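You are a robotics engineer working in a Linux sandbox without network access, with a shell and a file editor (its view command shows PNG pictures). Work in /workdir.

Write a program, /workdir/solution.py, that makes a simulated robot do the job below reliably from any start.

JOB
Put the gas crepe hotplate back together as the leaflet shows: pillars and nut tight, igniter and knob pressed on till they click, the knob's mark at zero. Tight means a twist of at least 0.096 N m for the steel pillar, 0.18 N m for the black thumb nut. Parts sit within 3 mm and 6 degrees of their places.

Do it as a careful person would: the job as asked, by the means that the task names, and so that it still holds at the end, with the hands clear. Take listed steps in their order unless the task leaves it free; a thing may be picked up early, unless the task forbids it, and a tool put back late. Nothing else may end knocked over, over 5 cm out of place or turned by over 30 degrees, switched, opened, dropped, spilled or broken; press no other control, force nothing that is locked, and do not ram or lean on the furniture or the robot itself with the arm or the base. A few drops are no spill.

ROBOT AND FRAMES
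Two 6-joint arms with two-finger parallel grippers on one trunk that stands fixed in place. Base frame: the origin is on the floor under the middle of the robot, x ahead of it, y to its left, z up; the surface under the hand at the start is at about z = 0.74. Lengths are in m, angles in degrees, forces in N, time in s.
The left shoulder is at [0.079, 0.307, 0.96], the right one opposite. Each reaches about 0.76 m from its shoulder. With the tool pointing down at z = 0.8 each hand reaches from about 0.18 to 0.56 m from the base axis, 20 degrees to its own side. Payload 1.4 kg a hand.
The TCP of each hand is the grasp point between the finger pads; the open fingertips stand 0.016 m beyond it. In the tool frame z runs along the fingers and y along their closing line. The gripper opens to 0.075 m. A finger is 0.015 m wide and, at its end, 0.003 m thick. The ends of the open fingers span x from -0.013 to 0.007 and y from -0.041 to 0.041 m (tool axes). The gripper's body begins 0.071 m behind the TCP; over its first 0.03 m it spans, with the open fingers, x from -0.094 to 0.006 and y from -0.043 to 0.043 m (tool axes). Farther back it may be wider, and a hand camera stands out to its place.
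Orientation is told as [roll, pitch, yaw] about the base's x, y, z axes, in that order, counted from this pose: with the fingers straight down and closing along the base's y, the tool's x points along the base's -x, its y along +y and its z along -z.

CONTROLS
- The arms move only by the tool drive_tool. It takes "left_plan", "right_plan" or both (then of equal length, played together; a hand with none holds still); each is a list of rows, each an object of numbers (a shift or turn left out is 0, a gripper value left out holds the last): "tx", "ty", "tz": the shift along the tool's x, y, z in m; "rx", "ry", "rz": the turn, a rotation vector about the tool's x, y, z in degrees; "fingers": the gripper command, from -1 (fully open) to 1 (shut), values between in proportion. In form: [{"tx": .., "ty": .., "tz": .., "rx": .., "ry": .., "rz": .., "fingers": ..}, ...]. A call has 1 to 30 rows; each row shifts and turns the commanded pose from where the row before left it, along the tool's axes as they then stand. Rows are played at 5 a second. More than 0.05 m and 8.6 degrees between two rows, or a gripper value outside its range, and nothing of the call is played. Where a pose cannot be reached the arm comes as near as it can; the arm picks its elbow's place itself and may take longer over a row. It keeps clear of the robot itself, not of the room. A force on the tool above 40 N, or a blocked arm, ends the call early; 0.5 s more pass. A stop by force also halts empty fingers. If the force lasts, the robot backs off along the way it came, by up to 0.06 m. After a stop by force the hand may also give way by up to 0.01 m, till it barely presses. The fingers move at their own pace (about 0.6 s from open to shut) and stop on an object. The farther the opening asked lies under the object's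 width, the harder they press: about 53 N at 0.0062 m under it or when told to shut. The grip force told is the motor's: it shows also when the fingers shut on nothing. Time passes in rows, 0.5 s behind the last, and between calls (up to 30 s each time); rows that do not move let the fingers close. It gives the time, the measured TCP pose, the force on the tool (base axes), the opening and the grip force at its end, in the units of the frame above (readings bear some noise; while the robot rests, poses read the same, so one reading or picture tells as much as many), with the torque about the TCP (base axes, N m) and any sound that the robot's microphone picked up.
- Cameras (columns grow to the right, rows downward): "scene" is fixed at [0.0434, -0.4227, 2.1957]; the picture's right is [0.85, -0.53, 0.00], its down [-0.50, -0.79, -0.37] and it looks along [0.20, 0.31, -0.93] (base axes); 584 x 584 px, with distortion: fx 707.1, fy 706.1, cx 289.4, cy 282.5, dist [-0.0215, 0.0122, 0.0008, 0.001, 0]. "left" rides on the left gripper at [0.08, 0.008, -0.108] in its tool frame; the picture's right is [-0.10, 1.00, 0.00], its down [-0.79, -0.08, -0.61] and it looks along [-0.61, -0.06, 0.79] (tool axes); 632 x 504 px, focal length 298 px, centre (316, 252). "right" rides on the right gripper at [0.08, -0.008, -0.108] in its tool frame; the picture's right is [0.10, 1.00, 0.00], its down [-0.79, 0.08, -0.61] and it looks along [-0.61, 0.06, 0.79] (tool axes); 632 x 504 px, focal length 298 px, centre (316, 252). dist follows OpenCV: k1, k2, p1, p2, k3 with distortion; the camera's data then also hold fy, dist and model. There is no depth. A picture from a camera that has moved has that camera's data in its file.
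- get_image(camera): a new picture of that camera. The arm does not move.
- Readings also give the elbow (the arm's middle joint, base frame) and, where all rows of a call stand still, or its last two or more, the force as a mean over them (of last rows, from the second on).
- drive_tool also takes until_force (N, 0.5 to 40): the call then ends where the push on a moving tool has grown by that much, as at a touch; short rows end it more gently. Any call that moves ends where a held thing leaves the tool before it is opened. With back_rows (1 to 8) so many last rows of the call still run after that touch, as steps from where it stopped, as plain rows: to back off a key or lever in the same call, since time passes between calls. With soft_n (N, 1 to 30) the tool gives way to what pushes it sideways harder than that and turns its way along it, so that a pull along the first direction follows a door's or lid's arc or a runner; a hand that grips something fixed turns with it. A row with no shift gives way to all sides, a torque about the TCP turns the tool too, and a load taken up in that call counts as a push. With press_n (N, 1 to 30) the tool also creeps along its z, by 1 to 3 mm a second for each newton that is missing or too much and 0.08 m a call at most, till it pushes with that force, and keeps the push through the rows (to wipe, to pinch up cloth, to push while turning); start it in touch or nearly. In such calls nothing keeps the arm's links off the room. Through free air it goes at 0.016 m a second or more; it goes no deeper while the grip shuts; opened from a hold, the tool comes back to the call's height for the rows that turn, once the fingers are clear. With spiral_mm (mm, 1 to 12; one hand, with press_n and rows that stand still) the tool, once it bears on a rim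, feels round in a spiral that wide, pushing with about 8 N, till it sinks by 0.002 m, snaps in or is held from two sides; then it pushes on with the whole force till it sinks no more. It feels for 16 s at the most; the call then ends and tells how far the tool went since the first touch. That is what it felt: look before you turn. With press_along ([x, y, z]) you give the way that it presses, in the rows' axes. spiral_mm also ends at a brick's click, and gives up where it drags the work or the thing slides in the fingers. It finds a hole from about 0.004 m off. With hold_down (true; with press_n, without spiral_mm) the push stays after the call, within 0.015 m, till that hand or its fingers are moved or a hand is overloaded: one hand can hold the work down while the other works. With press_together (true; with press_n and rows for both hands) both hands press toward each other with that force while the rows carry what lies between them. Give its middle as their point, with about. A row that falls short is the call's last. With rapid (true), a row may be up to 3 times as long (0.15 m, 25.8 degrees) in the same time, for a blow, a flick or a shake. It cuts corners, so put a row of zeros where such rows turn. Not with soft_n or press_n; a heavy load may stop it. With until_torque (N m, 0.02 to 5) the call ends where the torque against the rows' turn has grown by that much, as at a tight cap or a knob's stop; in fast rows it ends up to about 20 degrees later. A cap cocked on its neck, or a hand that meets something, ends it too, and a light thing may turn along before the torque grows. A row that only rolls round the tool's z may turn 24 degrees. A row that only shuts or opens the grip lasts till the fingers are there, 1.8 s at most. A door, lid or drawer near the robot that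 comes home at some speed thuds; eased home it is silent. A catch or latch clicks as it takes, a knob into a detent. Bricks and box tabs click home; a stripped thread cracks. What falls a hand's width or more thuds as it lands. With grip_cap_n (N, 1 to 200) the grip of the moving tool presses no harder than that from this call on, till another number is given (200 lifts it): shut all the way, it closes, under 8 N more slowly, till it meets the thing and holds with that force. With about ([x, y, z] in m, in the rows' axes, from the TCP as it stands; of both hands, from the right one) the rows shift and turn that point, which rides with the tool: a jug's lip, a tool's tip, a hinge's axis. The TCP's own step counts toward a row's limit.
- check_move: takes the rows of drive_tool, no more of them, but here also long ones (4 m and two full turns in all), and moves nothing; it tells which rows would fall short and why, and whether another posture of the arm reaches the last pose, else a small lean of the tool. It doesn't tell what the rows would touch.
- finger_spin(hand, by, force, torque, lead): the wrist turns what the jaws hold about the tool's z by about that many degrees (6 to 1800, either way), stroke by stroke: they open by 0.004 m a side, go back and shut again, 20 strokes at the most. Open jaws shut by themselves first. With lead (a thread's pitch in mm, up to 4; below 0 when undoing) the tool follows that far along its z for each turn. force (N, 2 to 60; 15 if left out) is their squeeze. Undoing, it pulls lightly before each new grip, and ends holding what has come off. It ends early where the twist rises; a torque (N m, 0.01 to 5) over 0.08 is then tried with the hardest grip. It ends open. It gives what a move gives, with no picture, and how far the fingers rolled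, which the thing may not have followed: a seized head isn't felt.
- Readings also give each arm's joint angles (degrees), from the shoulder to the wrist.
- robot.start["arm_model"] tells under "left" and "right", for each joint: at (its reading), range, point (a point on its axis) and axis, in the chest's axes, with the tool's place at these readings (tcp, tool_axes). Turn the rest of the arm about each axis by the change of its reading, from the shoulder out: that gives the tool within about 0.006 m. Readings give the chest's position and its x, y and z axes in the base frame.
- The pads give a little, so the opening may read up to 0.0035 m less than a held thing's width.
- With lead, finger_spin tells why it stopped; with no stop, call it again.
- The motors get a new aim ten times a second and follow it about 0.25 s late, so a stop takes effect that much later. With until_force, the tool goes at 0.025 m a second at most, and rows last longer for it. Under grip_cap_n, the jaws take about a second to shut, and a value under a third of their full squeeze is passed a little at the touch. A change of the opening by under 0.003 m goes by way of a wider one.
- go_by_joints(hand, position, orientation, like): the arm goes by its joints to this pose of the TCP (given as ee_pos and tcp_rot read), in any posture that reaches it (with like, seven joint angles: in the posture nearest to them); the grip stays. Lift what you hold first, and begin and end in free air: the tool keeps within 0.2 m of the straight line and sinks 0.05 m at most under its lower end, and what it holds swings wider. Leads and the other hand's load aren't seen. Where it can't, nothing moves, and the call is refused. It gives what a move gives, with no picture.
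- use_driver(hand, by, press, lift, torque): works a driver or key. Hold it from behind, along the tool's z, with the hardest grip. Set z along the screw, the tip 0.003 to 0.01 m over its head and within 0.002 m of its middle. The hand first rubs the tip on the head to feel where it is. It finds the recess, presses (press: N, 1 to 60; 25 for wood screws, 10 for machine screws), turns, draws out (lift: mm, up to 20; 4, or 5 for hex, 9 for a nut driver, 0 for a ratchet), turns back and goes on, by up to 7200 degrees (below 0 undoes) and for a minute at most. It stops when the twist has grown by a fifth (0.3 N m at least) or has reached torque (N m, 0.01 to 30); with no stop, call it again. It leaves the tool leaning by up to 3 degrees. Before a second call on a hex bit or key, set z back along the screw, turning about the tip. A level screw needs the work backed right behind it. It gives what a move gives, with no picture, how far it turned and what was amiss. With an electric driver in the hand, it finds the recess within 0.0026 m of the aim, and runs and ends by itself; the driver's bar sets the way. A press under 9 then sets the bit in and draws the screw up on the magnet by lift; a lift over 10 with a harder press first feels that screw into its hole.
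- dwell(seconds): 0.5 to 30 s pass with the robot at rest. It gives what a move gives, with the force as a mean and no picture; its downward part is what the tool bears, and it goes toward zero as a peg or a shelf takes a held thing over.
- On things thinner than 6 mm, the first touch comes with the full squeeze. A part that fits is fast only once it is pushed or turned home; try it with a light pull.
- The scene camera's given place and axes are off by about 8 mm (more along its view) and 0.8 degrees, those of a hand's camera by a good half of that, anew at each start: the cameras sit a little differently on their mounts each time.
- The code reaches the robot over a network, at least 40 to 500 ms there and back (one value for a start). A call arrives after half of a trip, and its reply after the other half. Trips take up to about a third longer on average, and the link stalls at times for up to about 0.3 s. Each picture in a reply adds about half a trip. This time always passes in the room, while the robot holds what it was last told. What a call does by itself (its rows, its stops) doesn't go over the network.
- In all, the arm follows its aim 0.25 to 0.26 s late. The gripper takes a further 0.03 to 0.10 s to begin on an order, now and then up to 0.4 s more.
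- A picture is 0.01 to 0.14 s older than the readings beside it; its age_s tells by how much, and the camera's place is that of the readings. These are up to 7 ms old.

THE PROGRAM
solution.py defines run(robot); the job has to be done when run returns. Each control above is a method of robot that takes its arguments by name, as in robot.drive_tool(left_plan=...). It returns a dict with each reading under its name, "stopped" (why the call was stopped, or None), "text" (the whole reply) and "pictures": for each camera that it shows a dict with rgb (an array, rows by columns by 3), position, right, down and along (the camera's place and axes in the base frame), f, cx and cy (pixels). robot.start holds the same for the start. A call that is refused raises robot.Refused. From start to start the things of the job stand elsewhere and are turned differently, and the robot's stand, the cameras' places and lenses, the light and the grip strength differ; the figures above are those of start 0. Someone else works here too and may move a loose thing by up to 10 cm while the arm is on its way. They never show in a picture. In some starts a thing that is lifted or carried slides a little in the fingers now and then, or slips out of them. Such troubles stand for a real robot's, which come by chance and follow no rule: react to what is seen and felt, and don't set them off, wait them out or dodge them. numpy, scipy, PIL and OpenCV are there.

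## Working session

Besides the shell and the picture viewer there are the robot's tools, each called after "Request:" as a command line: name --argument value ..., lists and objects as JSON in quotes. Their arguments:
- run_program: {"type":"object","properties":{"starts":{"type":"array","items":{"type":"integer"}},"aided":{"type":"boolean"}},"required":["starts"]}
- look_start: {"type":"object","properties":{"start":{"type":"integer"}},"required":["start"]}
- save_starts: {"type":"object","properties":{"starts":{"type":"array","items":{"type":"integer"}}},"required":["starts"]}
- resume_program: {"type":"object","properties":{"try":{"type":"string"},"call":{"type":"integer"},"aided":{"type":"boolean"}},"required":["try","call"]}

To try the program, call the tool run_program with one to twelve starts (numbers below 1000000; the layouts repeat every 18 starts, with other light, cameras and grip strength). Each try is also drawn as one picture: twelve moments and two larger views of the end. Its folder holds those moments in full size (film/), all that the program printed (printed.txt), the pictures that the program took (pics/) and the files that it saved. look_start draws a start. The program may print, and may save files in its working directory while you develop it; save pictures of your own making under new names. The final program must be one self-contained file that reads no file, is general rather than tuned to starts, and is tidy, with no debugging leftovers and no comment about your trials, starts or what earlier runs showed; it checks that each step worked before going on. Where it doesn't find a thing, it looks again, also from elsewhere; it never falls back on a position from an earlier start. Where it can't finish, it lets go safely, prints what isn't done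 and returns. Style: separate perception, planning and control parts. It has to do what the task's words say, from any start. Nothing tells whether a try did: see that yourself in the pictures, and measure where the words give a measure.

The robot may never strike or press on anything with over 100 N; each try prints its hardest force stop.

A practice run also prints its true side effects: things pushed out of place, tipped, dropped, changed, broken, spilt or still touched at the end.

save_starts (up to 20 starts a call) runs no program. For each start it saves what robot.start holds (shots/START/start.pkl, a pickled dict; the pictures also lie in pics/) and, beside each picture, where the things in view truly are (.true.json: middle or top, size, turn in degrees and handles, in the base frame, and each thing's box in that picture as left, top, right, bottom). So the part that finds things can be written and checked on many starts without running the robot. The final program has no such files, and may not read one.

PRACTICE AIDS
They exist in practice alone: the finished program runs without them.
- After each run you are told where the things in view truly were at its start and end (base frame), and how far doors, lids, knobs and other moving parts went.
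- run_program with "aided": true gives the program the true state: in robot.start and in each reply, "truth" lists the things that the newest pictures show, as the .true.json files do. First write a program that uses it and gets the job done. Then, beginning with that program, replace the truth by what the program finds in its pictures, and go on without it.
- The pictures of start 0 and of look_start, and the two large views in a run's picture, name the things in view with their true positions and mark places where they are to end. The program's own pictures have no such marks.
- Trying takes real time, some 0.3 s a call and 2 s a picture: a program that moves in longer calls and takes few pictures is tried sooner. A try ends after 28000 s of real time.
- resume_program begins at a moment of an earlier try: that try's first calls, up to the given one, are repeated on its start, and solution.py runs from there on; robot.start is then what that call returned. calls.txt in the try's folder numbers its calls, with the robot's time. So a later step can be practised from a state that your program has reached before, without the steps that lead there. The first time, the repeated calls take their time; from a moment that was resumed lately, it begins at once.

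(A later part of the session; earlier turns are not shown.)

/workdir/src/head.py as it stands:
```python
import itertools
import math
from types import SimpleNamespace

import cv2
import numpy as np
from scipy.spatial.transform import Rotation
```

```bash
cd /workdir; for s in 017_start73 017_start76 017_start83 018_start96; do echo "-- $s"; grep "==\|lower\|press" runs/$s/trace.txt | awk '/==/{print last; print; last=""; next}{last=$0} END{print last}' | cut -c1-110 | grep -v '^$' | head -12; done; sed -n '47,61p' runs/018_start96/trace.txt | cut -c1-150
```

```text
-- 017_start73
125 257s == steel pillar left True cost 0.0 lean 0 [243.9 508.1 754.1] 
145 327s lower -2.0 [ 0.2  0.9  3.2 -0.1 -0.1  0.3]  
192 473s == steel pillar left True cost 0.0 lean 0 [203.7 524.8 742.1] 
212 516s lower -2.0 [ 2.  -0.5  1.7 -0.1 -0.5 -0. ]  
258 661s == steel pillar left True cost 0.0 lean 0 [276.3 641.3 742.1] 
279 707s lower -2.0 [ 1.9 -0.4  1.5 -0.2 -0.4 -0.1]  
325 852s == white igniter left True cost 0.8 lean 10 [324.8 486.5 742.1] 
347 897s press 2 [ 2.2  0.  -1.6 -0.2 -0.4 -0. ] snap 
-- 017_start76
79 170s == steel pillar left True cost 2.2 lean 37 [267.1 308.5 742.8] 
102 256s lower -2.0 [ 1.1 -1.6 -0.3 -0.3 -0.4  0. ]  
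-- 017_start83
125 243s == steel pillar left True cost 0.7 lean 20 [272.5 378.3 753.5] 
133 287s == steel pillar left True cost 0.7 lean 20 [273.1 378.1 753.5] 
156 337s lower -2.0 [ 0.3  0.3  4.2 -0.3 -0.3  0.4]  
220 505s == steel pillar left True cost 0.0 lean 0 [286.9 419.5 753.5] 
238 544s lower -2.0 [-0.1 -1.7  3.3 -0.3 -0.   0.1]  
283 684s == steel pillar left True cost 0.0 lean 0 [209.2 453.9 741.5] 
304 731s lower -1.5 [ 0.8 -1.3  3.5 -0.4 -0.5 -0.1]  
351 879s == white igniter left True cost 0.8 lean 10 [296.5 250.3 741.5] 
374 927s press 2 [ 1.2 -1.4  0.2 -0.2 -0.4  0.1] snap 
378 932s == blue drip shield right True cost 0.4 lean 0 [ 584.9 -177.7  741.5] 
503 1168s lower 40.4 [-0.5 -0.1 47.8  0.2 -0.2 -0.1]  
-- 018_start96
71 118s == steel pillar left True cost 0.1 lean 0 [211.9 500.9 741.2] 
90 207s lower -3.0 [ 0.2 -0.4  3.9  0.1 -0.2 -0.3]  
94 215s == steel pillar left True cost 0.0 lean 0 [286.9 553.9 753.2] 
112 271s lower -3.0 [-0.7  1.1  4.6 -0.  -0.  -0. ]  
116 278s == steel pillar left True cost 0.0 lean 0 [228.  582.1 741.2] 
133 331s lower -3.0 [-0.   0.1  3.2 -0.2 -0.2 -0.1]  
137 339s == baking plate left True cost 0.9 lean 18 [476.6 489.3 741.2] 
154 390s lower -6.0 [-0.8  1.4 -1.3  0.2 -0.1 -0.1]  
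158 398s == gas knob left True cost 0.9 lean 10 [283.5 348.7 741.2] 
222 579s press 4 [-2.1 -0.7 -4.  -0.3  0.4 -0. ] snap 
137 339s == baking plate left True cost 0.9 lean 18 [476.6 489.3 741.2] 
139 345s watch 0.72/92 [ 1.1 -0.9  0.3  0.5 -0.1 -0.1] tru [ 0.8 -0.   0.3] T0 Y-82 z0 #19
141 350s watch 0.75/87 [ 0.1  0.7  0.1  0.1 -0.   0.6] tru [0.9 0.6 0.4] T0 Y-82 z0 #20
142 356s down [ 0.6 -0.1  0.6  0.1 -0.2 -0.2] 
143 358s grip 5.4 50.0 
144 358s in hand 0.69/55 [-3.  -0.6 -1.2 -0.6  0.1  0.9] #21
147 368s lifted [-0.4  3.2 -1.6  0.6  0.2  0.1] [-7.6, 0.2, -6.1] 
149 375s in hand 0.68/54 [ 1.9 -0.4 -2.2 -1.  -0.8 -0.7] #22
149 375s sight False drift [0. 0. 0. 0. 0. 0.] part [ 2.9  3.4 28.  -0.3 -0.7 -0.8] tru [-3.9  1.6  3. ] T1 Y-95 z131 
151 380s in hand 0.70/54 [ 1.6  0.2 -0.1 -0.  -0.3 -0.7] #23
151 380s sight False drift [0. 0. 0. 0. 0. 0.] part [ 2.5  0.6  9.3 -0.  -0.2 -0.9] tru [-4.1  0.7  3.3] T1 Y-95 z113 
152 385s over [0. 0. 0.] [ 0.4  0.3  5.8  0.1 -0.1 -0.1] 
153 388s lower -4.2 [-1.8  0.6 -1.5  0.1  0.2 -0.3]  
154 390s lower -6.0 [-0.8  1.4 -1.3  0.2 -0.1 -0.1]  
158 398s watch 0.72/89 [-0.3 -1.5 -1.8 -0.1 -0.2 -1.6] tru [-2.9 -1.4  2.2] T0 Y-94 z104 #24
```

```bash
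cd /workdir && ls && wc -l src/*.py dev/*.py && cat dev/build.py && cat dev/exE.py dev/mode.py dev/rec.py
```

```text
dev
pics
runs
shots
solution.py
src
start0
view
   201 src/a_kin.py
   251 src/b_vision.py
   112 src/c_shapes.py
   177 src/d_calib.py
   228 src/e_parts.py
   271 src/f_find.py
     8 src/head.py
   126 src/k_space.py
   256 src/l_plan.py
   151 src/m_motion.py
   189 src/p_bench.py
   323 src/q_hand.py
   124 src/r_job.py
     3 dev/build.py
    42 dev/common.py
    34 dev/data.py
   203 dev/e1.py
    47 dev/e2.py
   189 dev/e3.py
     5 dev/ed.py
    23 dev/ex1.py
    22 dev/ex2.py
    37 dev/ex3.py
    30 dev/exA.py
    22 dev/exB.py
    26 dev/exC.py
     6 dev/exD.py
    33 dev/exE.py
    53 dev/exlib.py
    19 dev/fing.py
    48 dev/fing2.py
    49 dev/fit1.py
    21 dev/g1.py
    46 dev/g2.py
    49 dev/g3.py
    15 dev/g4.py
    14 dev/g5.py
     3 dev/g6.py
    29 dev/geo0.py
    10 dev/geo1.py
    72 dev/geo2.py
    43 dev/geo3.py
    28 dev/geo4.py
    16 dev/geo5.py
    34 dev/geo6.py
    30 dev/geo7.py
    65 dev/geo8.py
    17 dev/geo9.py
     9 dev/k1.py
    10 dev/k2.py
    35 dev/kin.py
    21 dev/kin0.py
    13 dev/lay.py
    12 dev/layouts.py
     7 dev/lg.py
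    11 dev/load.py
     1 dev/mode.py
    14 dev/p1.py
    15 dev/p10.py
    54 dev/p11.py
    13 dev/p12.py
    17 dev/p13.py
    31 dev/p14.py
    10 dev/p15.py
    26 dev/p16.py
     3 dev/p2.py
    15 dev/p3.py
     8 dev/p4.py
    10 dev/p5.py
    24 dev/p6.py
    15 dev/p7.py
    31 dev/p8.py
    15 dev/p9.py
    26 dev/pnp0.py
    52 dev/pnp1.py
    13 dev/pv.py
    12 dev/q1.py
    20 dev/q2.py
    15 dev/q3.py
    11 dev/q4.py
     6 dev/r1.py
    10 dev/r2.py
    34 dev/rec.py
    22 dev/replay.py
    17 dev/t1.py
    18 dev/t2.py
    12 dev/t3.py
    33 dev/t4.py
    17 dev/t5.py
    11 dev/t6.py
    17 dev/t7.py
     4 dev/t8.py
    14 dev/t_cal.py
     4 dev/v1.py
     7 dev/v2.py
     4 dev/v3.py
  4599 total
import sys,glob
parts=['/workdir/src/head.py']+sorted(glob.glob('/workdir/src/[a-y]_*.py'))+['/workdir/dev/'+a for a in sys.argv[1:]]
open('/workdir/solution.py','w').write('\n\n'.join(open(p).read().strip('\n')+'\n' for p in parts))
np.set_printoptions(precision=1,suppress=True,linewidth=200)
DBG=SimpleNamespace(robot=None,f=None,k=0,truth=[],skip=[],loose=[],failed=[])
def dbg(*a,view=None,things=()):
    tag=''
    if view is not None:
        DBG.k+=1; tag='#%d'%DBG.k
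        im=cv2.resize(view.rgb.astype(np.uint8),None,fx=2,fy=2,interpolation=cv2.INTER_CUBIC)
        for t in things:
            uv=view.project(t.pose.apply(t.kind.outline(t.pose.inv().apply(view.camera.p)).points))
            for u,ok in zip(uv,view.shows(uv)):
                if np.abs(u).max()<3000: cv2.circle(im,tuple(int(x) for x in np.rint(((u+.5)*2-.5)*8)),8,(0,255,0) if ok else (255,0,255),-1,cv2.LINE_AA,3)
        os.makedirs('dbg',exist_ok=True); cv2.imwrite('dbg/%03d.jpg'%DBG.k,im[...,::-1],[1,88])
        DBG.robot.note(k=DBG.k,tag=a[0],camera=(view.camera.p,view.camera.R),mount=(view.mount.p,view.mount.R),things=[(t.kind.name,t.pose.p,t.pose.R) for t in things])
    print(DBG.robot.n,'%.0fs'%DBG.robot.t,*[np.round(x,2).tolist() if isinstance(x,list) else x for x in a],tag,file=DBG.f,flush=True)
def tru(bench,thing):
    """estimate minus truth (mm), both relative to the body"""
    T=DBG.robot.truth; B=[t for t in T if t['name']=='hotplate body'] or [t for t in DBG.robot.start.get('truth',[]) if t['name']=='hotplate body']
    L=[t for t in T if t['name']==thing.kind.name]
    if not B or not L: return ''
    R=rot_z(B[0]['yaw']+90); b=bench.calibration.body
    shift=b.p-(np.r_[B[0]['centre'][:2],.74]+R@[.0205,0,0])
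    t=min(L,key=lambda t:length(np.array(t['centre'])+shift-thing.middle))
    return 'tru %s T%d Y%d z%.0f'%((thing.middle-shift-t['centre'])*1000,t['tilt'],t['yaw'],t['foot_top_z'][0]*1000-740)
def dev_plan(job):
    b=job.bench; B=b.calibration.body
    dbg('survey',len(b.things),'table %.1f'%(b.table*1000),B.p*1000,'%.1f'%B.yaw,' '.join('%s %.2f'%(t.kind.name.split()[-1][:3],t.merit) for t in b.things))
    pickle.dump((B.p,B.R,[(t.kind.name,t.pose.p,t.pose.R,t.merit) for t in b.things],b.border,b.calibration.x),open('found.pkl','wb'))
    MODE(B)
def run(robot):
    import traceback
    robot=DBG.robot=Rec(robot); DBG.f=open('trace.txt','w'); job=Job(robot)
    try: job.work(); print("done",robot.t,DBG.failed)
    except Exception as e: dbg(traceback.format_exc()); print('FAIL',robot.t,repr(e))
def MODE(B): pass
import pickle, time as _time, os
class Rec:
    """development wrapper: logs every call and reply; can replay the calls of an earlier try first"""
    def __init__(s,robot,replay=None,upto=0):
        s._r=robot; s.start=robot.start; s.Refused=robot.Refused; s._f=open('log.pkl','wb'); s.n=0; s.t=0; s.truth=[]; s.old=[]; s.upto=upto
        if replay:
            with open(replay,'rb') as f:
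                while True:
                    try: e=pickle.load(f)
                    except Exception: break
                    if e[1]!='note' and e[0]<=upto: s.old.append(e)
            for e in s.old:
                for c in e[3]['pictures'].values(): c['rgb']=cv2.imdecode(c['rgb'],1)
            s.start=s.old[0][3]
        s._put('start',{},s.start)
    def _put(s,name,kw,r):
        s.t=r.get('time_s',s.t); s.truth=r.get('truth',s.truth)
        r=dict(r); r.pop('arm_model',None)
        r['pictures']={c:{**p,'rgb':cv2.imencode('.png',p['rgb'])[1]} for c,p in r.get('pictures',{}).items()}
        pickle.dump((s.n,name,kw,r,_time.time()),s._f); s._f.flush()
    def note(s,**kw): s._put('note',kw,{})
    def __getattr__(s,name):
        f=getattr(s._r,name)
        def g(**kw):
            s.n+=1
            if s.n<=s.upto:
                e=s.old[s.n]; assert e[1]==name,(s.n,e[1],name)
                s._put(name,e[2],e[3])
                if 'refused' in e[3]: raise s.Refused(e[3]['refused'])
                return e[3]
            try: r=f(**kw)
            except s.Refused as e: s._put(name,kw,{'refused':str(e)}); raise
            s._put(name,kw,r); return r
        return g
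```

```bash
cd /workdir && cat src/r_job.py
```

```text
# ======================================================================================
# The job, step by step as the leaflet lists it
# ======================================================================================

ATTEMPTS = 6

# For parts that have play on their seats: how far off (mm, degrees of tilt, degrees of turn) they may be left.
LEEWAY = {BURNER: (9.0, 9.0, 3.5), PLATE: (2.6, 1.3, 3.5)}


class Job:
    def __init__(self, robot):
        self.bench = Bench(robot)
        self.hands = Hands(self.bench)

    def choose_leg(self, kind, seat):
        """The next leg of the loose part that is easiest to bring to this seat."""
        bench, body = self.bench, self.bench.calibration.body
        for _ in range(2):
            loose = [thing for thing in bench.things if thing.kind is kind and thing.seat is None]
            for thing in sorted(loose, key=lambda thing: (thing.pose.tilt > 45, length(thing.middle - body.p))):
                leg = Route(bench.linkages, thing, body @ seat, bench.space, bench.border).first_leg()
                if leg:
                    return leg
            bench.things = [thing for thing in bench.things if thing not in loose]
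            bench.search(kind, loose[0].middle if loose else None)
        raise Setback(f"no {kind.name} is within reach")

    def carry(self, kind, seat):
        """Takes a loose part to this seat, or to a stop on its way there."""
        hands, leg = self.hands, self.choose_leg(kind, seat)
        thing, arm = leg.thing, self.bench.arms[leg.hand]
        dbg("==", kind.name, leg.hand, leg.final, "drag" * leg.hold.drags, "cost %.1f" % leg.cost, "lean %.0f/%.0f" % tuple(angle_between(leg.hold.at(p, leg.yaw).R[:, 2], -UP) for p in (thing.pose, leg.goal)), thing.pose.p * 1000, "" if leg.final else leg.goal.p * 1000)  #DBG
        if leg.hold.drags:
            hands.drag(leg)
            return
        hands.pick(leg)
        goal = hands.place(leg.goal, leg.final)
        if leg.final and kind in (IGNITER, KNOB):
            hands.click(goal)
        hands.release()
        thing.pose, thing.seat = (goal, seat) if leg.final else (goal, None)
        self.bench.calibration.bare &= not (leg.final and kind is SHIELD)
        if leg.final and kind not in THREADS:
            self.approve(arm, thing)

    def approve(self, arm, thing):
        """Takes a part as fast if it is seen to sit well; else it is to be set anew."""
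        seen = self.hands.check(arm, thing)
        shift, tilt, turn = LEEWAY.get(thing.kind, (math.inf,) * 3)
        off = seen.minus(thing.pose)
        thing.fast = length(off[:3]) < shift and length(off[3:5]) < tilt and abs(off[5]) < turn
        if thing.kind in LEEWAY:
            thing.pose = seen if thing.kind is PLATE else Pose(thing.pose.p, rot_z(seen.yaw))
        if not thing.fast:
            thing.seat = None
            raise Setback(f"the {thing.kind.name} sits askew")

    def recover(self):
        """Gets the hand clear after a setback; what it holds is put down on the table."""
        bench, hands = self.bench, self.hands
        arm, grasp = bench.arms[bench.busy], hands.grasp
        if grasp and grasp.firm and grasp.thing.seat is None:
            kind, space = grasp.thing.kind, bench.space.without(grasp.thing)
            spots = [Pose(spot, rot_z(yaw)) for spot in free_spots(kind.radius, space, bench.border, [arm.hand], 8) for yaw in YAWS]
            costs = tool_costs(arm.linkage, [grasp.tool_for(spot) for spot in spots], gripper_balls(grasp.hold.opening), space)
            goal = hands.place(spots[int(np.argmin(costs))], False)
            hands.release()
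            grasp.thing.pose = goal
        else:
            hands.let_go(arm, max(arm.opening, grasp.hold.opening if grasp else 0.04))

    def mount(self, kind, seat):
        """Brings a part of this kind to its seat and fastens it."""
        bench, hands = self.bench, self.hands
        for _ in range(5):
            if not any(thing.seat is seat for thing in bench.things):
                self.carry(kind, seat)
        thing = next((thing for thing in bench.things if thing.seat is seat), None)
        if thing is None:
            raise Setback(f"a {kind.name} does not get to its seat")
        if not thing.fast:
            arm = hands.tighten(thing)
            thing.pose = bench.calibration.body @ seat
            self.approve(arm, thing)

    def draw_body_near(self):
        """Slides the body a little nearer if a stud is too far off to screw a pillar on."""
        leg = plan_body_shift(self.bench.linkages, self.bench.calibration.body, self.bench.space)
        if leg and not self.body_slid:
            dbg("== body", leg.hand, leg.cost, (leg.goal.p - leg.thing.pose.p) * 1000)  #DBG
            self.hands.slide_body(leg)
            self.body_slid = True
            self.bench.locate_body(leg.hand, 3, 3)

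    body_slid = False

    def insist(self, step, *details):
        """Does a step; after a setback it clears up, finds again what went astray, and tries anew."""
        bench, trouble = self.bench, None
        for _ in range(ATTEMPTS):
            try:
                if trouble:
                    self.recover()
                if isinstance(trouble, Astray) and trouble.thing.seat is None and trouble.thing in bench.things:
                    bench.things.remove(trouble.thing)
                    bench.search(trouble.thing.kind, trouble.thing.middle)
                return step(*details)
            except Setback as setback:
                dbg("!!", setback)  #DBG
                if _ >= 3: break  #DBG
                trouble = setback
        dbg("!! GIVE UP"); self.recover(); DBG.failed.append(details and details[0].name); return  #DBG
        raise trouble

    def work(self):
        self.bench.survey()
        dev_plan(self)  #DBG
        self.insist(self.draw_body_near)
        for kind, seats in SEATS.items():
            if kind in DBG.skip: continue  #DBG
            for seat in seats:
                self.insist(self.mount, kind, seat)
        self.bench.take_arm(OTHER[self.bench.busy])
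```

```bash
cd /workdir && cat src/q_hand.py
```

```text
# ======================================================================================
# Control: picking up, fitting, pressing and tightening
# ======================================================================================

HOVER = 0.05
WEIGHTS = {PLATE: 7.0, BURNER: 4.0}
SLACK = {PLATE: 2.5, BURNER: 1.5, SHIELD: 0.7}

# For each kind, over its seat: the top of its peg, and the height to which it sinks by itself.
FITS = {PILLAR: (0.010, 0.003), IGNITER: (0.012, 0.002), SHIELD: (0.054, 0.0), SLEEVE: (0.0505, 0.0), BURNER: (0.0305, 0.0),
        NUT: (0.012, 0.006), CAP: (0.009, 0.0), PLATE: (0.007, 0.0), KNOB: (0.012, 0.002)}

# For each threaded kind: the least turn (degrees) that it needs, and the twist (N m) that is taken for tight.
THREADS = {PILLAR: (1000, 0.125), NUT: (2000, 0.22)}
THREAD_GRIP = 42

# How a part may shift in the fingers: as they close, when it slides, and when it lies still.
CLOSING, SLIDING, RESTING = np.array([(2, 0.7, 0.3, 1, 1, 1), (1.5, 0.7, 3, 1.5, 4, 1.5), (0.5, 0.4, 0.4, 0.7, 1.2, 0.7)])


class Astray(Setback):
    """A thing is not where it was thought to be."""

    def __init__(self, thing):
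        super().__init__(f"a {thing.kind.name} is not where it was")
        self.thing = thing


class Grasp:
    """A part in a hand."""

    def __init__(self, arm, leg):
        self.arm, self.thing, self.hold, self.yaw = arm, leg.thing, leg.hold, leg.yaw
        seen, meant = arm.pose.inv() @ self.thing.pose, self.hold.at(Pose(), self.yaw)
        self.anchor = self.in_tool = seen.shifted([0.0, -(seen @ meant).p[1], 0.0])

    @property
    def pose(self):
        return self.arm.pose @ self.in_tool

    @property
    def firm(self):
        return -0.0042 < self.arm.opening - self.hold.width < 0.003

    def tool_for(self, pose):
        return pose @ self.in_tool.inv()

    def refit(self, view, spread=SLIDING, others=()):
        """Measures how the part lies in the fingers; a spread's axes are across, along the closing line, and up."""
        tool, kind = view.camera @ view.mount.inv(), self.thing.kind
        across = unit(np.cross(tool.R[:, 1], UP))
        pivot = Pose(tool.apply([-0.003, 0.0, 0.01]), np.c_[across, tool.R[:, 1], np.cross(across, tool.R[:, 1])])
        before, play = Thing(kind, tool @ self.anchor), [1, 1, 1, 2, 1, 3] if kind in SLACK else 1
        still = fit_thing(before, [view], RESTING * play, (5, 3, 2), others, pivot)
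        moved = seek_thing(before, view, spread * play, others, pivot)
        slid = spread is CLOSING or moved[1] > still[1] + 0.12
        after, share, count = moved if slid else still
        dbg("in hand", "%.2f|%.2f/%d" % (still[1], moved[1], count), (pivot.inv() @ after.pose).minus(pivot.inv() @ before.pose), "SLID" * (slid and spread is not CLOSING), view=view, things=[after])  #DBG
        if share > 0.35:
            self.in_tool = tool.inv() @ after.pose
            self.anchor = self.in_tool if slid else self.anchor
        self.thing.pose = tool @ self.in_tool


class Hands:
    """The skills by which parts are moved and fastened."""

    def __init__(self, bench):
        self.bench, self.grasp = bench, None

    def watch(self, arm, thing, reaches=(6, 4, 2)):
        """Fits a thing in a new picture; tells how far (mm) from its last place it is."""
        view, spread = arm.picture(), (6, 6, 0.7, 1.5, 1.5, 10) if thing.pose.tilt > 45 else (6, 6, 0.3, 0.2, 0.2, 4)
        if thing.seat is not None:
            matched = self.bench.sight(arm, view)
            dbg("sight", matched, (arm.drift @ thing.pose).minus(thing.pose))  #DBG
            if matched:
                return 0.0
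            spread = (2, 2, 0.3, 0.2, 0.2, 2)
        fitted, share, count = fit_thing(thing, [view], spread, reaches, self.bench.neighbours(thing))
        shift = fitted.pose.minus(thing.pose)
        dbg("watch", "%.2f/%d" % (share, count), shift, tru(self.bench, fitted), view=view, things=[fitted])  #DBG
        if share < 0.35 or count < 10:
            raise Astray(thing)
        thing.pose = levelled(fitted.pose)
        return length(shift[:3])

    def reach_round(self, hand, thing, hold, yaw):
        """Brings the open fingers round a thing, once two pictures agree on where it is."""
        arm, way = self.bench.take_arm(hand), hold.way_out(thing.pose, yaw)

        def above(height):
            return within_reach(arm.linkage, hold.at(thing.pose, yaw).shifted(way * height))

        opening = max(hold.opening, 0.03 * hold.drags)
        arm.settle(*self.bench.path(arm, above(HOVER + 0.01), opening), opening=opening, tries=1)
        self.watch(arm, thing, (14, 9, 5, 3, 2))
        for _ in range(3):
            arm.settle(above(HOVER - 0.01), tries=2, within=2.0)
            if self.watch(arm, thing) < 2.5:
                break
        else:
            raise Astray(thing)
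        if hold.drags:
            arm.grip(10)
        arm.settle(*[above(height) for height in np.linspace(HOVER - 0.018, 0.0, 5)], tries=3, shake=0.8, within=1.2)
        dbg("down", arm.pose.minus(above(0.0)))  #DBG
        return arm

    def take_hold(self, leg):
        arm = self.reach_round(leg.hand, leg.thing, leg.hold, leg.yaw)
        grasp = self.grasp = Grasp(arm, leg)
        arm.grip(leg.hold.force)
        dbg("grip", "%.1f" % (arm.opening * 1000), arm.reply[arm.hand + "_gripper_force"])  #DBG
        if not grasp.firm:
            raise Astray(leg.thing)
        return grasp, arm

    def pick(self, leg):
        thing, (grasp, arm) = leg.thing, self.take_hold(leg)
        grasp.refit(arm.picture(), CLOSING, self.bench.neighbours(thing))
        thing.seat, start = None, arm.pose
        if thing.kind in WEIGHTS:
            for share in (0.5, 1.0):
                arm.load = (UP * WEIGHTS[thing.kind] * share, grasp.in_tool.p)
                arm.move(start.raised(0.007 * share), shift=0.003, turn=0.7, rest=1)
        arm.move(*column(arm.linkage, start, start.p[2] + 0.03, 0.008), shift=0.01)
        dbg("lifted", arm.pose.minus(start.raised(0.03)), arm.reply[arm.hand + "_wrist_force"])  #DBG

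    def let_go(self, arm, opening, way=UP):
        """Opens the fingers and draws them off the part."""
        arm.relax()
        arm.open(opening)
        self.grasp, start = None, arm.pose
        arm.creep(*[within_reach(arm.linkage, start.shifted(way * height)) for height in np.linspace(0.006, HOVER + 0.005, 9)], rest=1)

    def release(self):
        grasp = self.grasp
        grasp.thing.pose = grasp.pose
        self.let_go(grasp.arm, grasp.hold.opening, grasp.hold.way_out(grasp.pose, grasp.yaw))

    def drag(self, leg):
        """Draws a far part nearer under the flat of the fingers."""
        thing, shift = leg.thing, leg.goal.p - leg.thing.pose.p
        arm = self.reach_round(leg.hand, thing, leg.hold, leg.yaw)
        start = leg.hold.at(thing.pose, leg.yaw).raised(-0.002)
        arm.load = (-UP * (3.0 + 1.5 * WEIGHTS.get(thing.kind, 0.0)), [-0.003, 0.0, 0.016])
        arm.creep(*[start] * 4)
        dbg("drag from", arm.pose.minus(start), arm.reply[arm.hand + "_wrist_force"])  #DBG
        dbg("pic", view=arm.picture(), things=[thing])  #DBG
        arm.creep(*[start.shifted(shift * share) for share in np.linspace(0, 1, 24)], shake=0.4)
        dbg("drag to", arm.pose.minus(start), shift * 1000, arm.reply[arm.hand + "_wrist_force"])  #DBG
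        thing.pose = thing.pose.shifted((arm.pose.p - start.p) * [1, 1, 0])
        dbg("pic", view=arm.picture(), things=[thing])  #DBG
        arm.load, end = None, start.shifted(shift)
        arm.creep(*[end.raised(height) for height in np.linspace(0.0, HOVER, 9)])

    def slide_body(self, leg):
        """Pulls the body by its post, ever harder, till it has come the way."""
        shift = leg.goal.p - leg.thing.pose.p
        grasp, arm = self.take_hold(leg)
        start, come = arm.pose, 0.0
        for force in np.arange(3.0, 24.0, 1.5):
            arm.load = (unit(shift) * force, [-0.003, 0.0, 0.008])
            arm.creep(*[start.shifted(shift * share) for share in np.linspace(come, min(come + 0.4, 1.0), 6)], shake=0.4)
            come = (arm.pose.p - start.p) @ shift / (shift @ shift)
            dbg("slide", force, "%.2f" % come, arm.pose.minus(start), arm.reply[arm.hand + "_wrist_force"])  #DBG
            if come > 0.93:
                break
        arm.relax()
        shift = (arm.pose.p - start.p) * [1, 1, 0]
        self.bench.calibration.put_body(self.bench.calibration.body.shifted(shift), 3, 3)
        self.let_go(arm, leg.hold.opening + 0.01)

    def aim_at(self, goal, seated):
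        """Looks how the part lies in the fingers and, over the body, where its seat truly is."""
        grasp, bench = self.grasp, self.bench
        if not grasp.firm:
            raise Astray(grasp.thing)
        view = grasp.arm.picture()
        grasp.refit(view)
        if seated:
            matched = bench.sight(grasp.arm, view, grasp.thing, SLACK.get(grasp.thing.kind, 0.0))
            dbg("sight", matched, "drift", (grasp.arm.drift @ goal).minus(goal), "part", grasp.pose.minus(goal), tru(bench, Thing(grasp.thing.kind, grasp.pose)))  #DBG
            if grasp.thing.kind is CAP:
                goal = self.on_burner(view, goal)
        return goal

    def on_burner(self, view, goal):
        """A cap's seat, moved to the nearest nozzle of the burner as the view shows it."""
        burner = next((thing for thing in self.bench.things if thing.kind is BURNER and thing.seat is not None), None)
        fitted, share, count = fit_thing(burner, [view], (1, 1, 0.2, 0.3, 0.3, 2), (5, 3, 2), self.bench.neighbours(burner))
        dbg("burner", "%.2f/%d" % (share, count), fitted.pose.minus(burner.pose), view=view, things=[fitted])  #DBG
        nozzle = min((fitted if share > 0.3 else burner).pose.apply(NOZZLES), key=lambda point: length(point - goal.p))
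        return Pose([*nozzle[:2], goal.p[2]], goal.R)

    def lower(self, goal, height):
        """Lowers the part in stages toward this height over the goal, while it follows. Returns its height."""
        grasp = self.grasp
        aimed = grasp.pose.p[2] - goal.p[2]
        while True:
            start, aimed = aimed, max(height, aimed - 0.01)
            steps = np.linspace(start, aimed, 2 + int(abs(start - aimed) / 0.002))[1:]
            grasp.arm.creep(*[grasp.tool_for(goal.raised(z)) for z in steps])
            reached = grasp.pose.p[2] - goal.p[2]
            dbg("lower %.1f" % (aimed * 1000), grasp.pose.minus(goal), grasp.arm.sounds)  #DBG
            if aimed <= height or reached > aimed + 0.008:
                return reached

    def feel_on(self, goal, peg, rest):
        """Lowers the part onto its peg; where it lands on top, it is dabbed about till it sinks. Tells whether it did."""
        grasp, hunt, aim, lag = self.grasp, Hunt(), np.zeros(3), np.zeros(3)
        level, enough = self.lower(goal, rest - 0.007), rest + min(0.004, (peg - rest) / 2 or 1)
        for _ in range(10):
            if level < enough:
                return True
            landed = (grasp.pose.p - goal.p) * [1, 1, 0]
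            lag += 0.5 * (np.clip(landed - aim, -0.003, 0.003) - lag)
            aim = hunt.next_after(landed) - lag
            trial = goal.shifted(aim)
            grasp.arm.creep(*[grasp.tool_for(trial.raised(level + z / 1000)) for z in (5, 5, 4, 4, 3, 1, -1, -3, -5, -8)], shake=0.7)
            reached = grasp.pose.p[2] - goal.p[2]
            dbg("dab", aim[:2] * 1000, grasp.pose.minus(goal), grasp.arm.sounds)  #DBG
            if reached < level - 0.0015:
                level = self.lower(trial, rest - 0.007)
        return level < enough

    def place(self, goal, seated):
        """Carries the held part over its goal and lowers it till it sits."""
        grasp = self.grasp
        arm, (peg, rest) = grasp.arm, FITS[grasp.thing.kind] if seated else (0.0, 0.0)
        arm.settle(*self.bench.path(arm, grasp.tool_for(goal.raised(peg + 0.026)), grasp=grasp), tries=1, shift=0.03)
        goal, arm.sounds = self.aim_at(goal, seated), ""
        for _ in range(3):
            arm.settle(within_reach(arm.linkage, grasp.tool_for(goal.raised(peg + 0.007))), tries=2, within=1.5)
            goal = self.aim_at(goal, seated)
            arm.settle(grasp.tool_for(goal.raised(peg + 0.004)), within=0.9, shake=0.9)
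            dbg("over", grasp.pose.minus(goal))  #DBG
            if self.feel_on(goal, peg, rest) if seated else self.lower(goal, -0.006) < 0.008:
                grasp.thing.pose = grasp.pose
                return goal
            heights = np.arange(grasp.pose.p[2] - goal.p[2], peg + 0.008, 0.003)
            arm.creep(*[grasp.tool_for(goal.raised(z)) for z in [*heights, peg + 0.008]])
        raise Setback(f"a {grasp.thing.kind.name} does not go on")

    def click(self, goal):
        """Presses the held part home, ever harder, till it is heard to click."""
        grasp, arm = self.grasp, self.grasp.arm
        for force in (2, 4, 6, 9, 12, 15, 19):
            if arm.sounds:
                break
            arm.load = (-UP * force, grasp.in_tool.p)
            arm.creep(*[grasp.tool_for(goal.raised(-0.002))] * 4)
            dbg("press", force, grasp.pose.minus(goal), arm.sounds)  #DBG
        if not arm.sounds:
            raise Setback(f"a {grasp.thing.kind.name} does not click home")

    def tighten(self, thing):
        """Screws a part down stroke by stroke; each stroke begins with a short test of the twist that it takes.

        The fingers slip before the thread is overloaded."""
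        space, (needed, tight) = self.bench.space.without(thing), THREADS[thing.kind]
        thing.pose = self.bench.calibration.body @ thing.seat.raised(0.0012)
        plans = {hand: plan_stroke(linkage, thing.kind, thing.pose, space) for hand, linkage in self.bench.linkages.items()}
        hand = max(HANDS, key=lambda hand: plans[hand][0] if plans[hand] else -math.inf)
        if not plans[hand]:
            raise Setback(f"a {thing.kind.name} cannot be turned")
        _, hold, first, last = plans[hand]
        dbg("strokes", hand, first, last, angle_between(hold.tool.R[:, 2], -UP))  #DBG
        arm = self.reach_round(hand, thing, hold, first)
        stroke = [hold.at(thing.pose, yaw) for yaw in np.linspace(first, last, 2 + int((first - last) / 7.6))]

        def test():
            arm.move(*stroke[1:3], rest=3)
            return arm.twist(thing.pose.p)

        def go_back():
            turn = int(np.argmin([length(vec_of(pose.R.T @ arm.pose.R)) for pose in stroke]))
            arm.move(*stroke[turn::-1])
            return turn * (first - last) / (len(stroke) - 1)

        idle, force, resisted, limit = test(), THREAD_GRIP, 0, thing.screwed + 1.7 * needed
        go_back()
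        while thing.screwed < limit:
            arm.grip(force)
            if abs(arm.opening - hold.width) > 0.004:
                raise Astray(thing)
            twist = test() - idle
            dbg("test", "%.0f" % thing.screwed, force, "%.2f idle %.2f" % (twist, idle), arm.pose.minus(stroke[2]), "%.1f" % (arm.opening * 1000), arm.sounds, tru(self.bench, thing)[-4:])  #DBG
            resisted = resisted + 1 if twist > tight else 0
            if resisted >= (2 if thing.screwed > needed else 5):
                self.let_go(arm, hold.opening)
                return arm
            if twist < 0.6 * tight and stroke[3:]:
                arm.turn(*stroke[3:], torque=0.7 * tight)
            elif twist < tight and thing.screwed > needed:
                force += 6
            arm.open(hold.opening)
            thing.screwed += go_back()
        raise Setback(f"a {thing.kind.name} does not get tight")

    def check(self, arm, thing):
        """Where a part that was put on its seat is, seen from the hand that left it or else from elsewhere."""
        bench, poses, best = self.bench, [], (thing, 0.0)
        spread = (2, 2, 2, 1.5, 1.5, 4) if thing.kind is PLATE else (0.7, 0.7, 1.2, 0.5, 0.5, 5)
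        for attempt in range(3):
            if attempt or thing.kind is PLATE:
                target = bench.calibration.body.apply([-0.09, 0.0, 0.07]) if thing.kind is PLATE else thing.middle
                view = bench.look_at(arm.hand, target, 0.22, poses, floor=0.15)
            else:
                view = arm.picture()
            matched = view and bench.sight(arm, view)
            if view:
                fitted, share, count = seek_thing(thing, view, np.array(spread), bench.neighbours(thing))
                dbg("check", matched, "%.2f/%d" % (share, count), fitted.pose.minus(thing.pose), tru(bench, fitted), view=view, things=[fitted])  #DBG
                best = max(best, (fitted, share * (count >= 10) * (1.0 if matched else 0.6)), key=lambda fit: fit[1])
            if best[1] > 0.45:
                break
        if best[1] < 0.2:
            dbg("!! not seen"); return thing.pose  #DBG
            thing.seat = None
            raise Astray(thing)
        return best[0].pose
```

```bash
cd /workdir && cat src/p_bench.py src/m_motion.py
```

```text
# ======================================================================================
# Control: the work bench, its calibration and the survey of the table
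# ======================================================================================

# Points that the survey looks at, in the body's frame; y is counted toward the looking hand's side.
SURVEY = [(-0.2, 0.06), (-0.21, 0.2), (-0.23, 0.33), (-0.23, 0.46), (-0.17, 0.52), (-0.13, 0.42), (-0.14, 0.28),
          (0.04, 0.46), (0.2, 0.36), (0.1, 0.24), (0.2, 0.1)]
INVENTORY = [LEAFLET, PLATE, SHIELD, BURNER, BOARD, SLEEVE, KNOB, NUT, IGNITER] + [PILLAR] * 3 + [CAP] * 6
SURE_MERIT = 0.4


class Bench:
    """The robot with all that it knows of the table."""

    def __init__(self, robot):
        self.robot, self.calibration = robot, Calibration()
        self.arms = {hand: Arm(robot, hand, self.calibration) for hand in HANDS}
        self.things, self.wood, self.border, self.busy = [], {}, None, None

    @property
    def table(self):
        return self.calibration.table

    @property
    def linkages(self):
        return {hand: self.calibration.linkage(hand) for hand in HANDS}

    @property
    def space(self):
        known = self.calibration.body_slot is not None
        return Space(self.table, self.things + ([Thing(BODY, self.calibration.body)] if known else []))

    def take_arm(self, hand):
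        """The arm to work with; the other one goes to rest first."""
        if self.busy != hand:
            self.busy = hand
            self.travel(self.arms[OTHER[hand]], rest_pose(OTHER[hand]))
        return self.arms[hand]

    def path(self, arm, goal, opening=0.0, grasp=None):
        """A free way for the hand, and what it holds, from where it is to the goal."""
        arm.drift = Pose()
        balls, space = gripper_balls(max(arm.opening, opening)), self.space
        if grasp:
            balls, space = np.r_[balls, load_balls(grasp.thing.kind, grasp.in_tool)], space.without(grasp.thing)
        return plan_path(arm.linkage, arm.pose, within_reach(arm.linkage, goal), space, balls)

    def travel(self, arm, goal, opening=None, **options):
        arm.move(*self.path(arm, goal, opening or 0.0), opening=opening, **options)

    def sight(self, arm, view, held=None, slack=0.0, learn=False):
        """Matches a view with the body, which makes the arm's moves nearby exact. Tells whether it did."""
        clear = view.clear.copy()
        for thing in self.things:
            if thing is held or (thing.seat is not None and thing.kind is not SHIELD):
                thing.blot_out(view)
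        matched = self.calibration.sight_body(view, learn, slack)
        if matched:
            arm.drift = view.camera @ (self.calibration.linkage(arm.hand).pose(view.q) @ view.mount).inv()
        view.clear = clear
        return matched

    def neighbours(self, thing):
        """The things that may hide a part of this one."""
        return [other for other in self.space.things if other is not thing
                and length((other.middle - thing.middle)[:2]) < thing.kind.radius + other.kind.radius + 0.08]

    def look_at(self, hand, target, distance, earlier=None, **wishes):
        """A picture of the target, from another side than the earlier poses, to which it adds its own."""
        earlier = [] if earlier is None else earlier
        pose = plan_look(self.calibration.linkage(hand), target, distance, self.space, earlier, **wishes)
        if pose is None:
            return None
        arm = self.take_arm(hand)
        self.travel(arm, pose, opening=MAX_OPENING, rest=1)
        earlier.append(pose)
        return arm.picture()

    def spot_body(self, views):
        for x, y in ((0.45, 0.05), (0.45, -0.1), (0.6, 0.2), (0.6, -0.2), (0.35, 0.3), (0.35, -0.3), (0.65, 0.0)):
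            body = find_body(views, self.table)
            if body is not None:
                return body
            view = self.look_at("left" if y > 0 else "right", np.array([x, y, self.table]), 0.36, floor=0.18)
            views = [view] if view else []
        raise Setback("the hotplate's body was not found")

    def calibrate(self, hand, rough):
        """Views of the body from several sides tell the arm's errors and the body's place."""
        calibration, poses, views, fitted = self.calibration, [], [], 0
        for _ in range(3):
            fresh = [self.look_at(hand, rough.apply([-0.03, 0.0, 0.05]), 0.24, poses, steep=0.3, floor=0.15)
                     for _ in range(2 if views else 5)]
            fresh = [view for view in fresh if view]
            if not views:
                calibration.learn_mount(fresh)
            if calibration.body_slot is None:
                calibration.put_body(find_body(fresh[:2], self.table) or rough, 15, 6)
            for view in fresh:
                fitted += calibration.sight_body(calibration.place_view(view))
                calibration.solve(afresh=True)
            views += fresh
            if fitted >= 4:
                return views
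        raise Setback(f"the {hand} camera could not be matched with the hotplate's body")

    def sweep(self, hand, shift=0.0):
        """Pictures of this hand's half of the table."""
        poses = []
        targets = [self.calibration.body.apply([x + shift, (y - shift) * SIDE[hand], 0.0]) for x, y in SURVEY]
        views = [self.look_at(hand, target, 0.28, poses, steep=2.0, floor=0.15) for target in targets]
        return [view for view in views if view]

    def chart(self, views, middle, reach, known):
        for view in views:
            dye(self.calibration.place_view(view), self.wood[view.hand])
        return Chart(views, self.table, middle, np.array(reach), [Thing(BODY, self.calibration.body), *known], self.border)

    def survey(self):
        """Calibrates both arms and finds all things; it looks again at what is doubtful or missing."""
        first = [View(picture, hand, self.arms[hand].opening) for hand, picture in self.robot.start["pictures"].items() if hand in HANDS]
        rough, views = self.spot_body([self.calibration.place_view(view) for view in first]), []
        for hand in HANDS:
            fresh = self.calibrate(hand, rough)
            rough = self.calibration.body
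            fresh += self.sweep(hand)
            self.wood[hand] = wood_tint(fresh)
            views += fresh
        for shift in (0.04, -0.03, None):
            chart = self.chart(views, rough.p, (0.36, 0.66), [])
            self.things, self.border = chart.find(INVENTORY), chart.border
            doubtful = [thing for thing in self.things if thing.merit < SURE_MERIT and isinstance(thing.kind, Turned)]
            dbg("chart", len(self.things), [thing.kind.name for thing in doubtful].__repr__())  #DBG
            if shift is None or (len(self.things) == len(INVENTORY) and not doubtful):
                break
            for thing in sorted(doubtful, key=lambda thing: thing.middle[1]):
                views += self.close_views(thing.middle, 2)
            if len(self.things) < len(INVENTORY):
                views += [view for hand in HANDS for view in self.sweep(hand, shift)]
        for thing in self.things:
            self.examine(thing)

    def close_views(self, point, count, distance=0.22):
        hand, poses = nearest_hand(point), []
        return [view for view in (self.look_at(hand, point, distance, poses, floor=0.1) for _ in range(count)) if view]

    def examine(self, thing):
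        """Looks at a lying part from both ends and from both sides, to learn just how it lies."""
        if thing.pose.tilt > 45:
            along = unit(thing.pose.R[:, 2] * [1, 1, 0])
            sides = [UP + along, UP * 2 + np.cross(UP, along), UP - along, UP * 2 - np.cross(UP, along)]
            views = [self.look_at(nearest_hand(thing.middle), thing.middle, 0.2, floor=0.04, side=side) for side in sides]
            if any(views):
                thing.pose = orient_thing(thing, [view for view in views if view], self.neighbours(thing)).pose
                for view in filter(None, views): dbg("examine", tru(self, thing), thing.pose.tilt, view=view, things=[thing])  #DBG

    def locate_body(self, hand, shift, turn):
        """Measures the body's place anew after it may have moved by about shift mm and turn degrees."""
        calibration, poses, fitted = self.calibration, [], 0
        calibration.loosen_body(shift, turn)
        for _ in range(6):
            view = self.look_at(hand, calibration.body.apply([-0.05, 0.0, 0.05]), 0.24, poses, steep=0.3, floor=0.15)
            fitted += bool(view) and self.sight(self.arms[hand], view, learn=True)
            if fitted == 3:
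                break
        for thing in self.things:
            if thing.seat is not None:
                thing.pose = calibration.body @ thing.seat
        dbg("body", fitted, calibration.body.p * 1000, calibration.body.yaw)  #DBG
        if not fitted:
            calibration.put_body(self.spot_body([]), 15, 6)
            raise Setback("the hotplate's body is not where it was")

    def search(self, kind, spot=None):
        """Looks for a missing thing round the spot where it was last, in ever wider rounds, and then all over the table."""
        views = []
        for reach, shift in [(0.13, None), (0.22, None)] * (spot is not None) + [(None, 0.0), (None, 0.04)]:
            if reach:
                views += self.close_views(np.r_[spot[:2], self.table], 3, 0.16 + reach)
                chart = self.chart(views, spot, [reach + kind.radius] * 2, self.things)
            else:
                views += [view for hand in HANDS for view in self.sweep(hand, shift)]
                chart = self.chart(views, self.calibration.body.p, (0.36, 0.66), self.things)
            for found in chart.find([kind]):
                dbg("search", kind.name, reach, found.pose.p * 1000, found.pose.tilt, found.merit, tru(self, found))  #DBG
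                self.things.append(found)
                self.examine(found)
                return
        raise Setback(f"a {kind.name} is not to be found")
# ======================================================================================
# Control: moving the arms
# ======================================================================================

ROW_SHIFT, ROW_TURN, ROWS_PER_CALL = 0.045, 8.0, 30
ROW_KEYS = ("tx", "ty", "tz", "rx", "ry", "rz")
STIFFNESS = np.radians([80.0, 80.0, 80.0, 10.0, 10.0, 10.0])
DITHER = np.array([0.3, 0.8, -0.7, 0.6, 0.6, 0.5])


class Setback(Exception):
    """A step did not work out; it may be tried again."""


def fingers_for(opening):
    return float(np.clip(1 - 2 * opening / MAX_OPENING, -1, 1))


def strain(hand, q, force, point):
    """How far beyond q the joints must aim to exert a force at a point (tool frame), in degrees."""
    here = forward(hand, q).apply(point)
    levers = np.array([forward(hand, q + d).apply(point) - here for d in np.eye(6) * 0.01]) / math.radians(0.01)
    return levers @ force / STIFFNESS


class Arm:
    """One arm. All poses given to it and told by it are true ones, corrected by the calibration.

    The joints stick within a few tenths of a degree of their aim. A fading dither leaves them in
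    the middle of that play, where the readings also tell where the aim is."""

    def __init__(self, robot, hand, calibration):
        self.robot, self.hand, self.calibration = robot, hand, calibration
        self.load, self.drift, self.sounds = None, Pose(), ""
        self.absorb(robot.start)
        self.aim = self.q

    def absorb(self, reply):
        self.reply = reply
        self.q = inverse(self.hand, read_pose(reply, self.hand))
        self.opening = reply[self.hand + "_width"]
        self.sounds += str(reply.get("heard", ""))
        return reply

    @property
    def linkage(self):
        return self.calibration.linkage(self.hand, self.drift)

    @property
    def pose(self):
        return self.linkage.pose(self.q)

    @property
    def aimed_pose(self):
        return self.linkage.pose(2 * self.aim - self.loaded(self.aim))

    def rows(self, joints, shift=ROW_SHIFT, turn=ROW_TURN):
        """Rows that lead the aim through these joint angles; the aim is taken to follow them."""
        rows = []
        for goal in joints:
            for count in itertools.count(1):
                chain = [forward(self.hand, self.aim + (goal - self.aim) * k / count) for k in range(count + 1)]
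                steps = [a.inv() @ b for a, b in zip(chain, chain[1:])]
                if all(length(step.p) <= shift and length(vec_of(step.R)) <= turn for step in steps):
                    break
            rows += [dict(zip(ROW_KEYS, map(float, np.r_[step.p, vec_of(step.R)]))) for step in steps]
            self.aim = goal
        return rows

    def play(self, rows, **options):
        for first in range(0, len(rows), ROWS_PER_CALL):
            plan = {self.hand + "_plan": rows[first:first + ROWS_PER_CALL]}
            if self.absorb(self.robot.drive_tool(**plan, **options))["stopped"]:
                self.aim = self.q
                raise Setback(f"the {self.hand} arm stopped: {self.reply['stopped']}")

    def joints(self, poses):
        linkage = self.linkage
        return [self.loaded(linkage.joints(pose)) for pose in poses]

    def loaded(self, q):
        return q if self.load is None else q + strain(self.hand, q, *self.load)

    def move(self, *poses, opening=None, shift=ROW_SHIFT, turn=ROW_TURN, rest=0, **options):
        rows = self.rows(self.joints(poses), shift, turn) + [{} for _ in range(rest)]
        if opening is not None:
            rows[0]["fingers"] = fingers_for(opening)
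        self.play(rows, **options)

    def line(self, goal, step=0.02):
        start = self.aimed_pose
        count = max(1, math.ceil(length(goal.p - start.p) / step))
        return [start.blend(goal, (k + 1) / count) for k in range(count)]

    @staticmethod
    def dither(q):
        """The nearer the elbow is to straight, the less shoulder and elbow may shake without it reading as a force."""
        share = np.clip((q[2] - FOREARM_BEND) / 34, 0.3, 1)
        return DITHER * [1, share, share, 1, 1, 1]

    def settle(self, *poses, within=0.9, tries=3, shake=1.0, opening=None, **pace):
        """Moves in free air through these poses and brings the tool exactly to the last."""
        joints = self.joints(poses)
        for attempt in range(tries):
            dither = self.dither(joints[-1]) * shake
            fading = [joints[-1] + dither * size * (-1) ** k for k, size in enumerate(np.linspace(1, 0.25, 8))]
            rows = self.rows(joints, **pace) + self.rows(fading + joints[-1:])
            if opening is not None:
                rows[0]["fingers"], opening = fingers_for(opening), None
            self.play(rows)
            self.aim, joints = self.aim + (self.loaded(self.q) - self.aim) * (0.6 if attempt else 0.9), joints[-1:]
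            if length(poses[-1].minus(self.pose) * [1, 1, 0.4, 1, 1, 0.5]) < within:
                break

    def creep(self, *poses, shake=0.6, rest=0, **options):
        """A slow move through close poses; a steady dither keeps the joints from sticking."""
        joints = self.joints(poses)
        shaken = [q + self.dither(q) * shake * (-1) ** k for k, q in enumerate(joints)]
        self.play(self.rows(shaken + joints[-1:]) + [{} for _ in range(rest)], **options)

    def turn(self, *poses, torque):
        """Turns what the fingers hold through these poses, or till it resists."""
        try:
            self.move(*poses, until_torque=torque)
        except Setback:
            dbg("turn stop", self.reply["stopped"][:90])  #DBG
            if self.opening < 0.003:
                raise

    def twist(self, point):
        """The torque on the tool about the upright through a point."""
        force, moment = (np.array(self.reply[self.hand + key]) for key in ("_wrist_force", "_moment"))
        return float((moment + np.cross(self.pose.p - point, force))[2])

    def relax(self):
        """Takes all strain off the tool where it is."""
        self.load = None
        self.play(self.rows([self.q], shift=0.004))

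    def grip(self, force):
        self.play([{"fingers": 1.0}], grip_cap_n=force)

    def open(self, opening):
        self.play([{"fingers": fingers_for(opening)}])

    def picture(self):
        reply = self.robot.get_image(camera=self.hand)
        self.sounds += str(reply.get("heard", ""))
        view = self.calibration.place_view(View(reply["pictures"][self.hand], self.hand, self.opening))
        view.camera = self.drift @ view.camera
        return view
```

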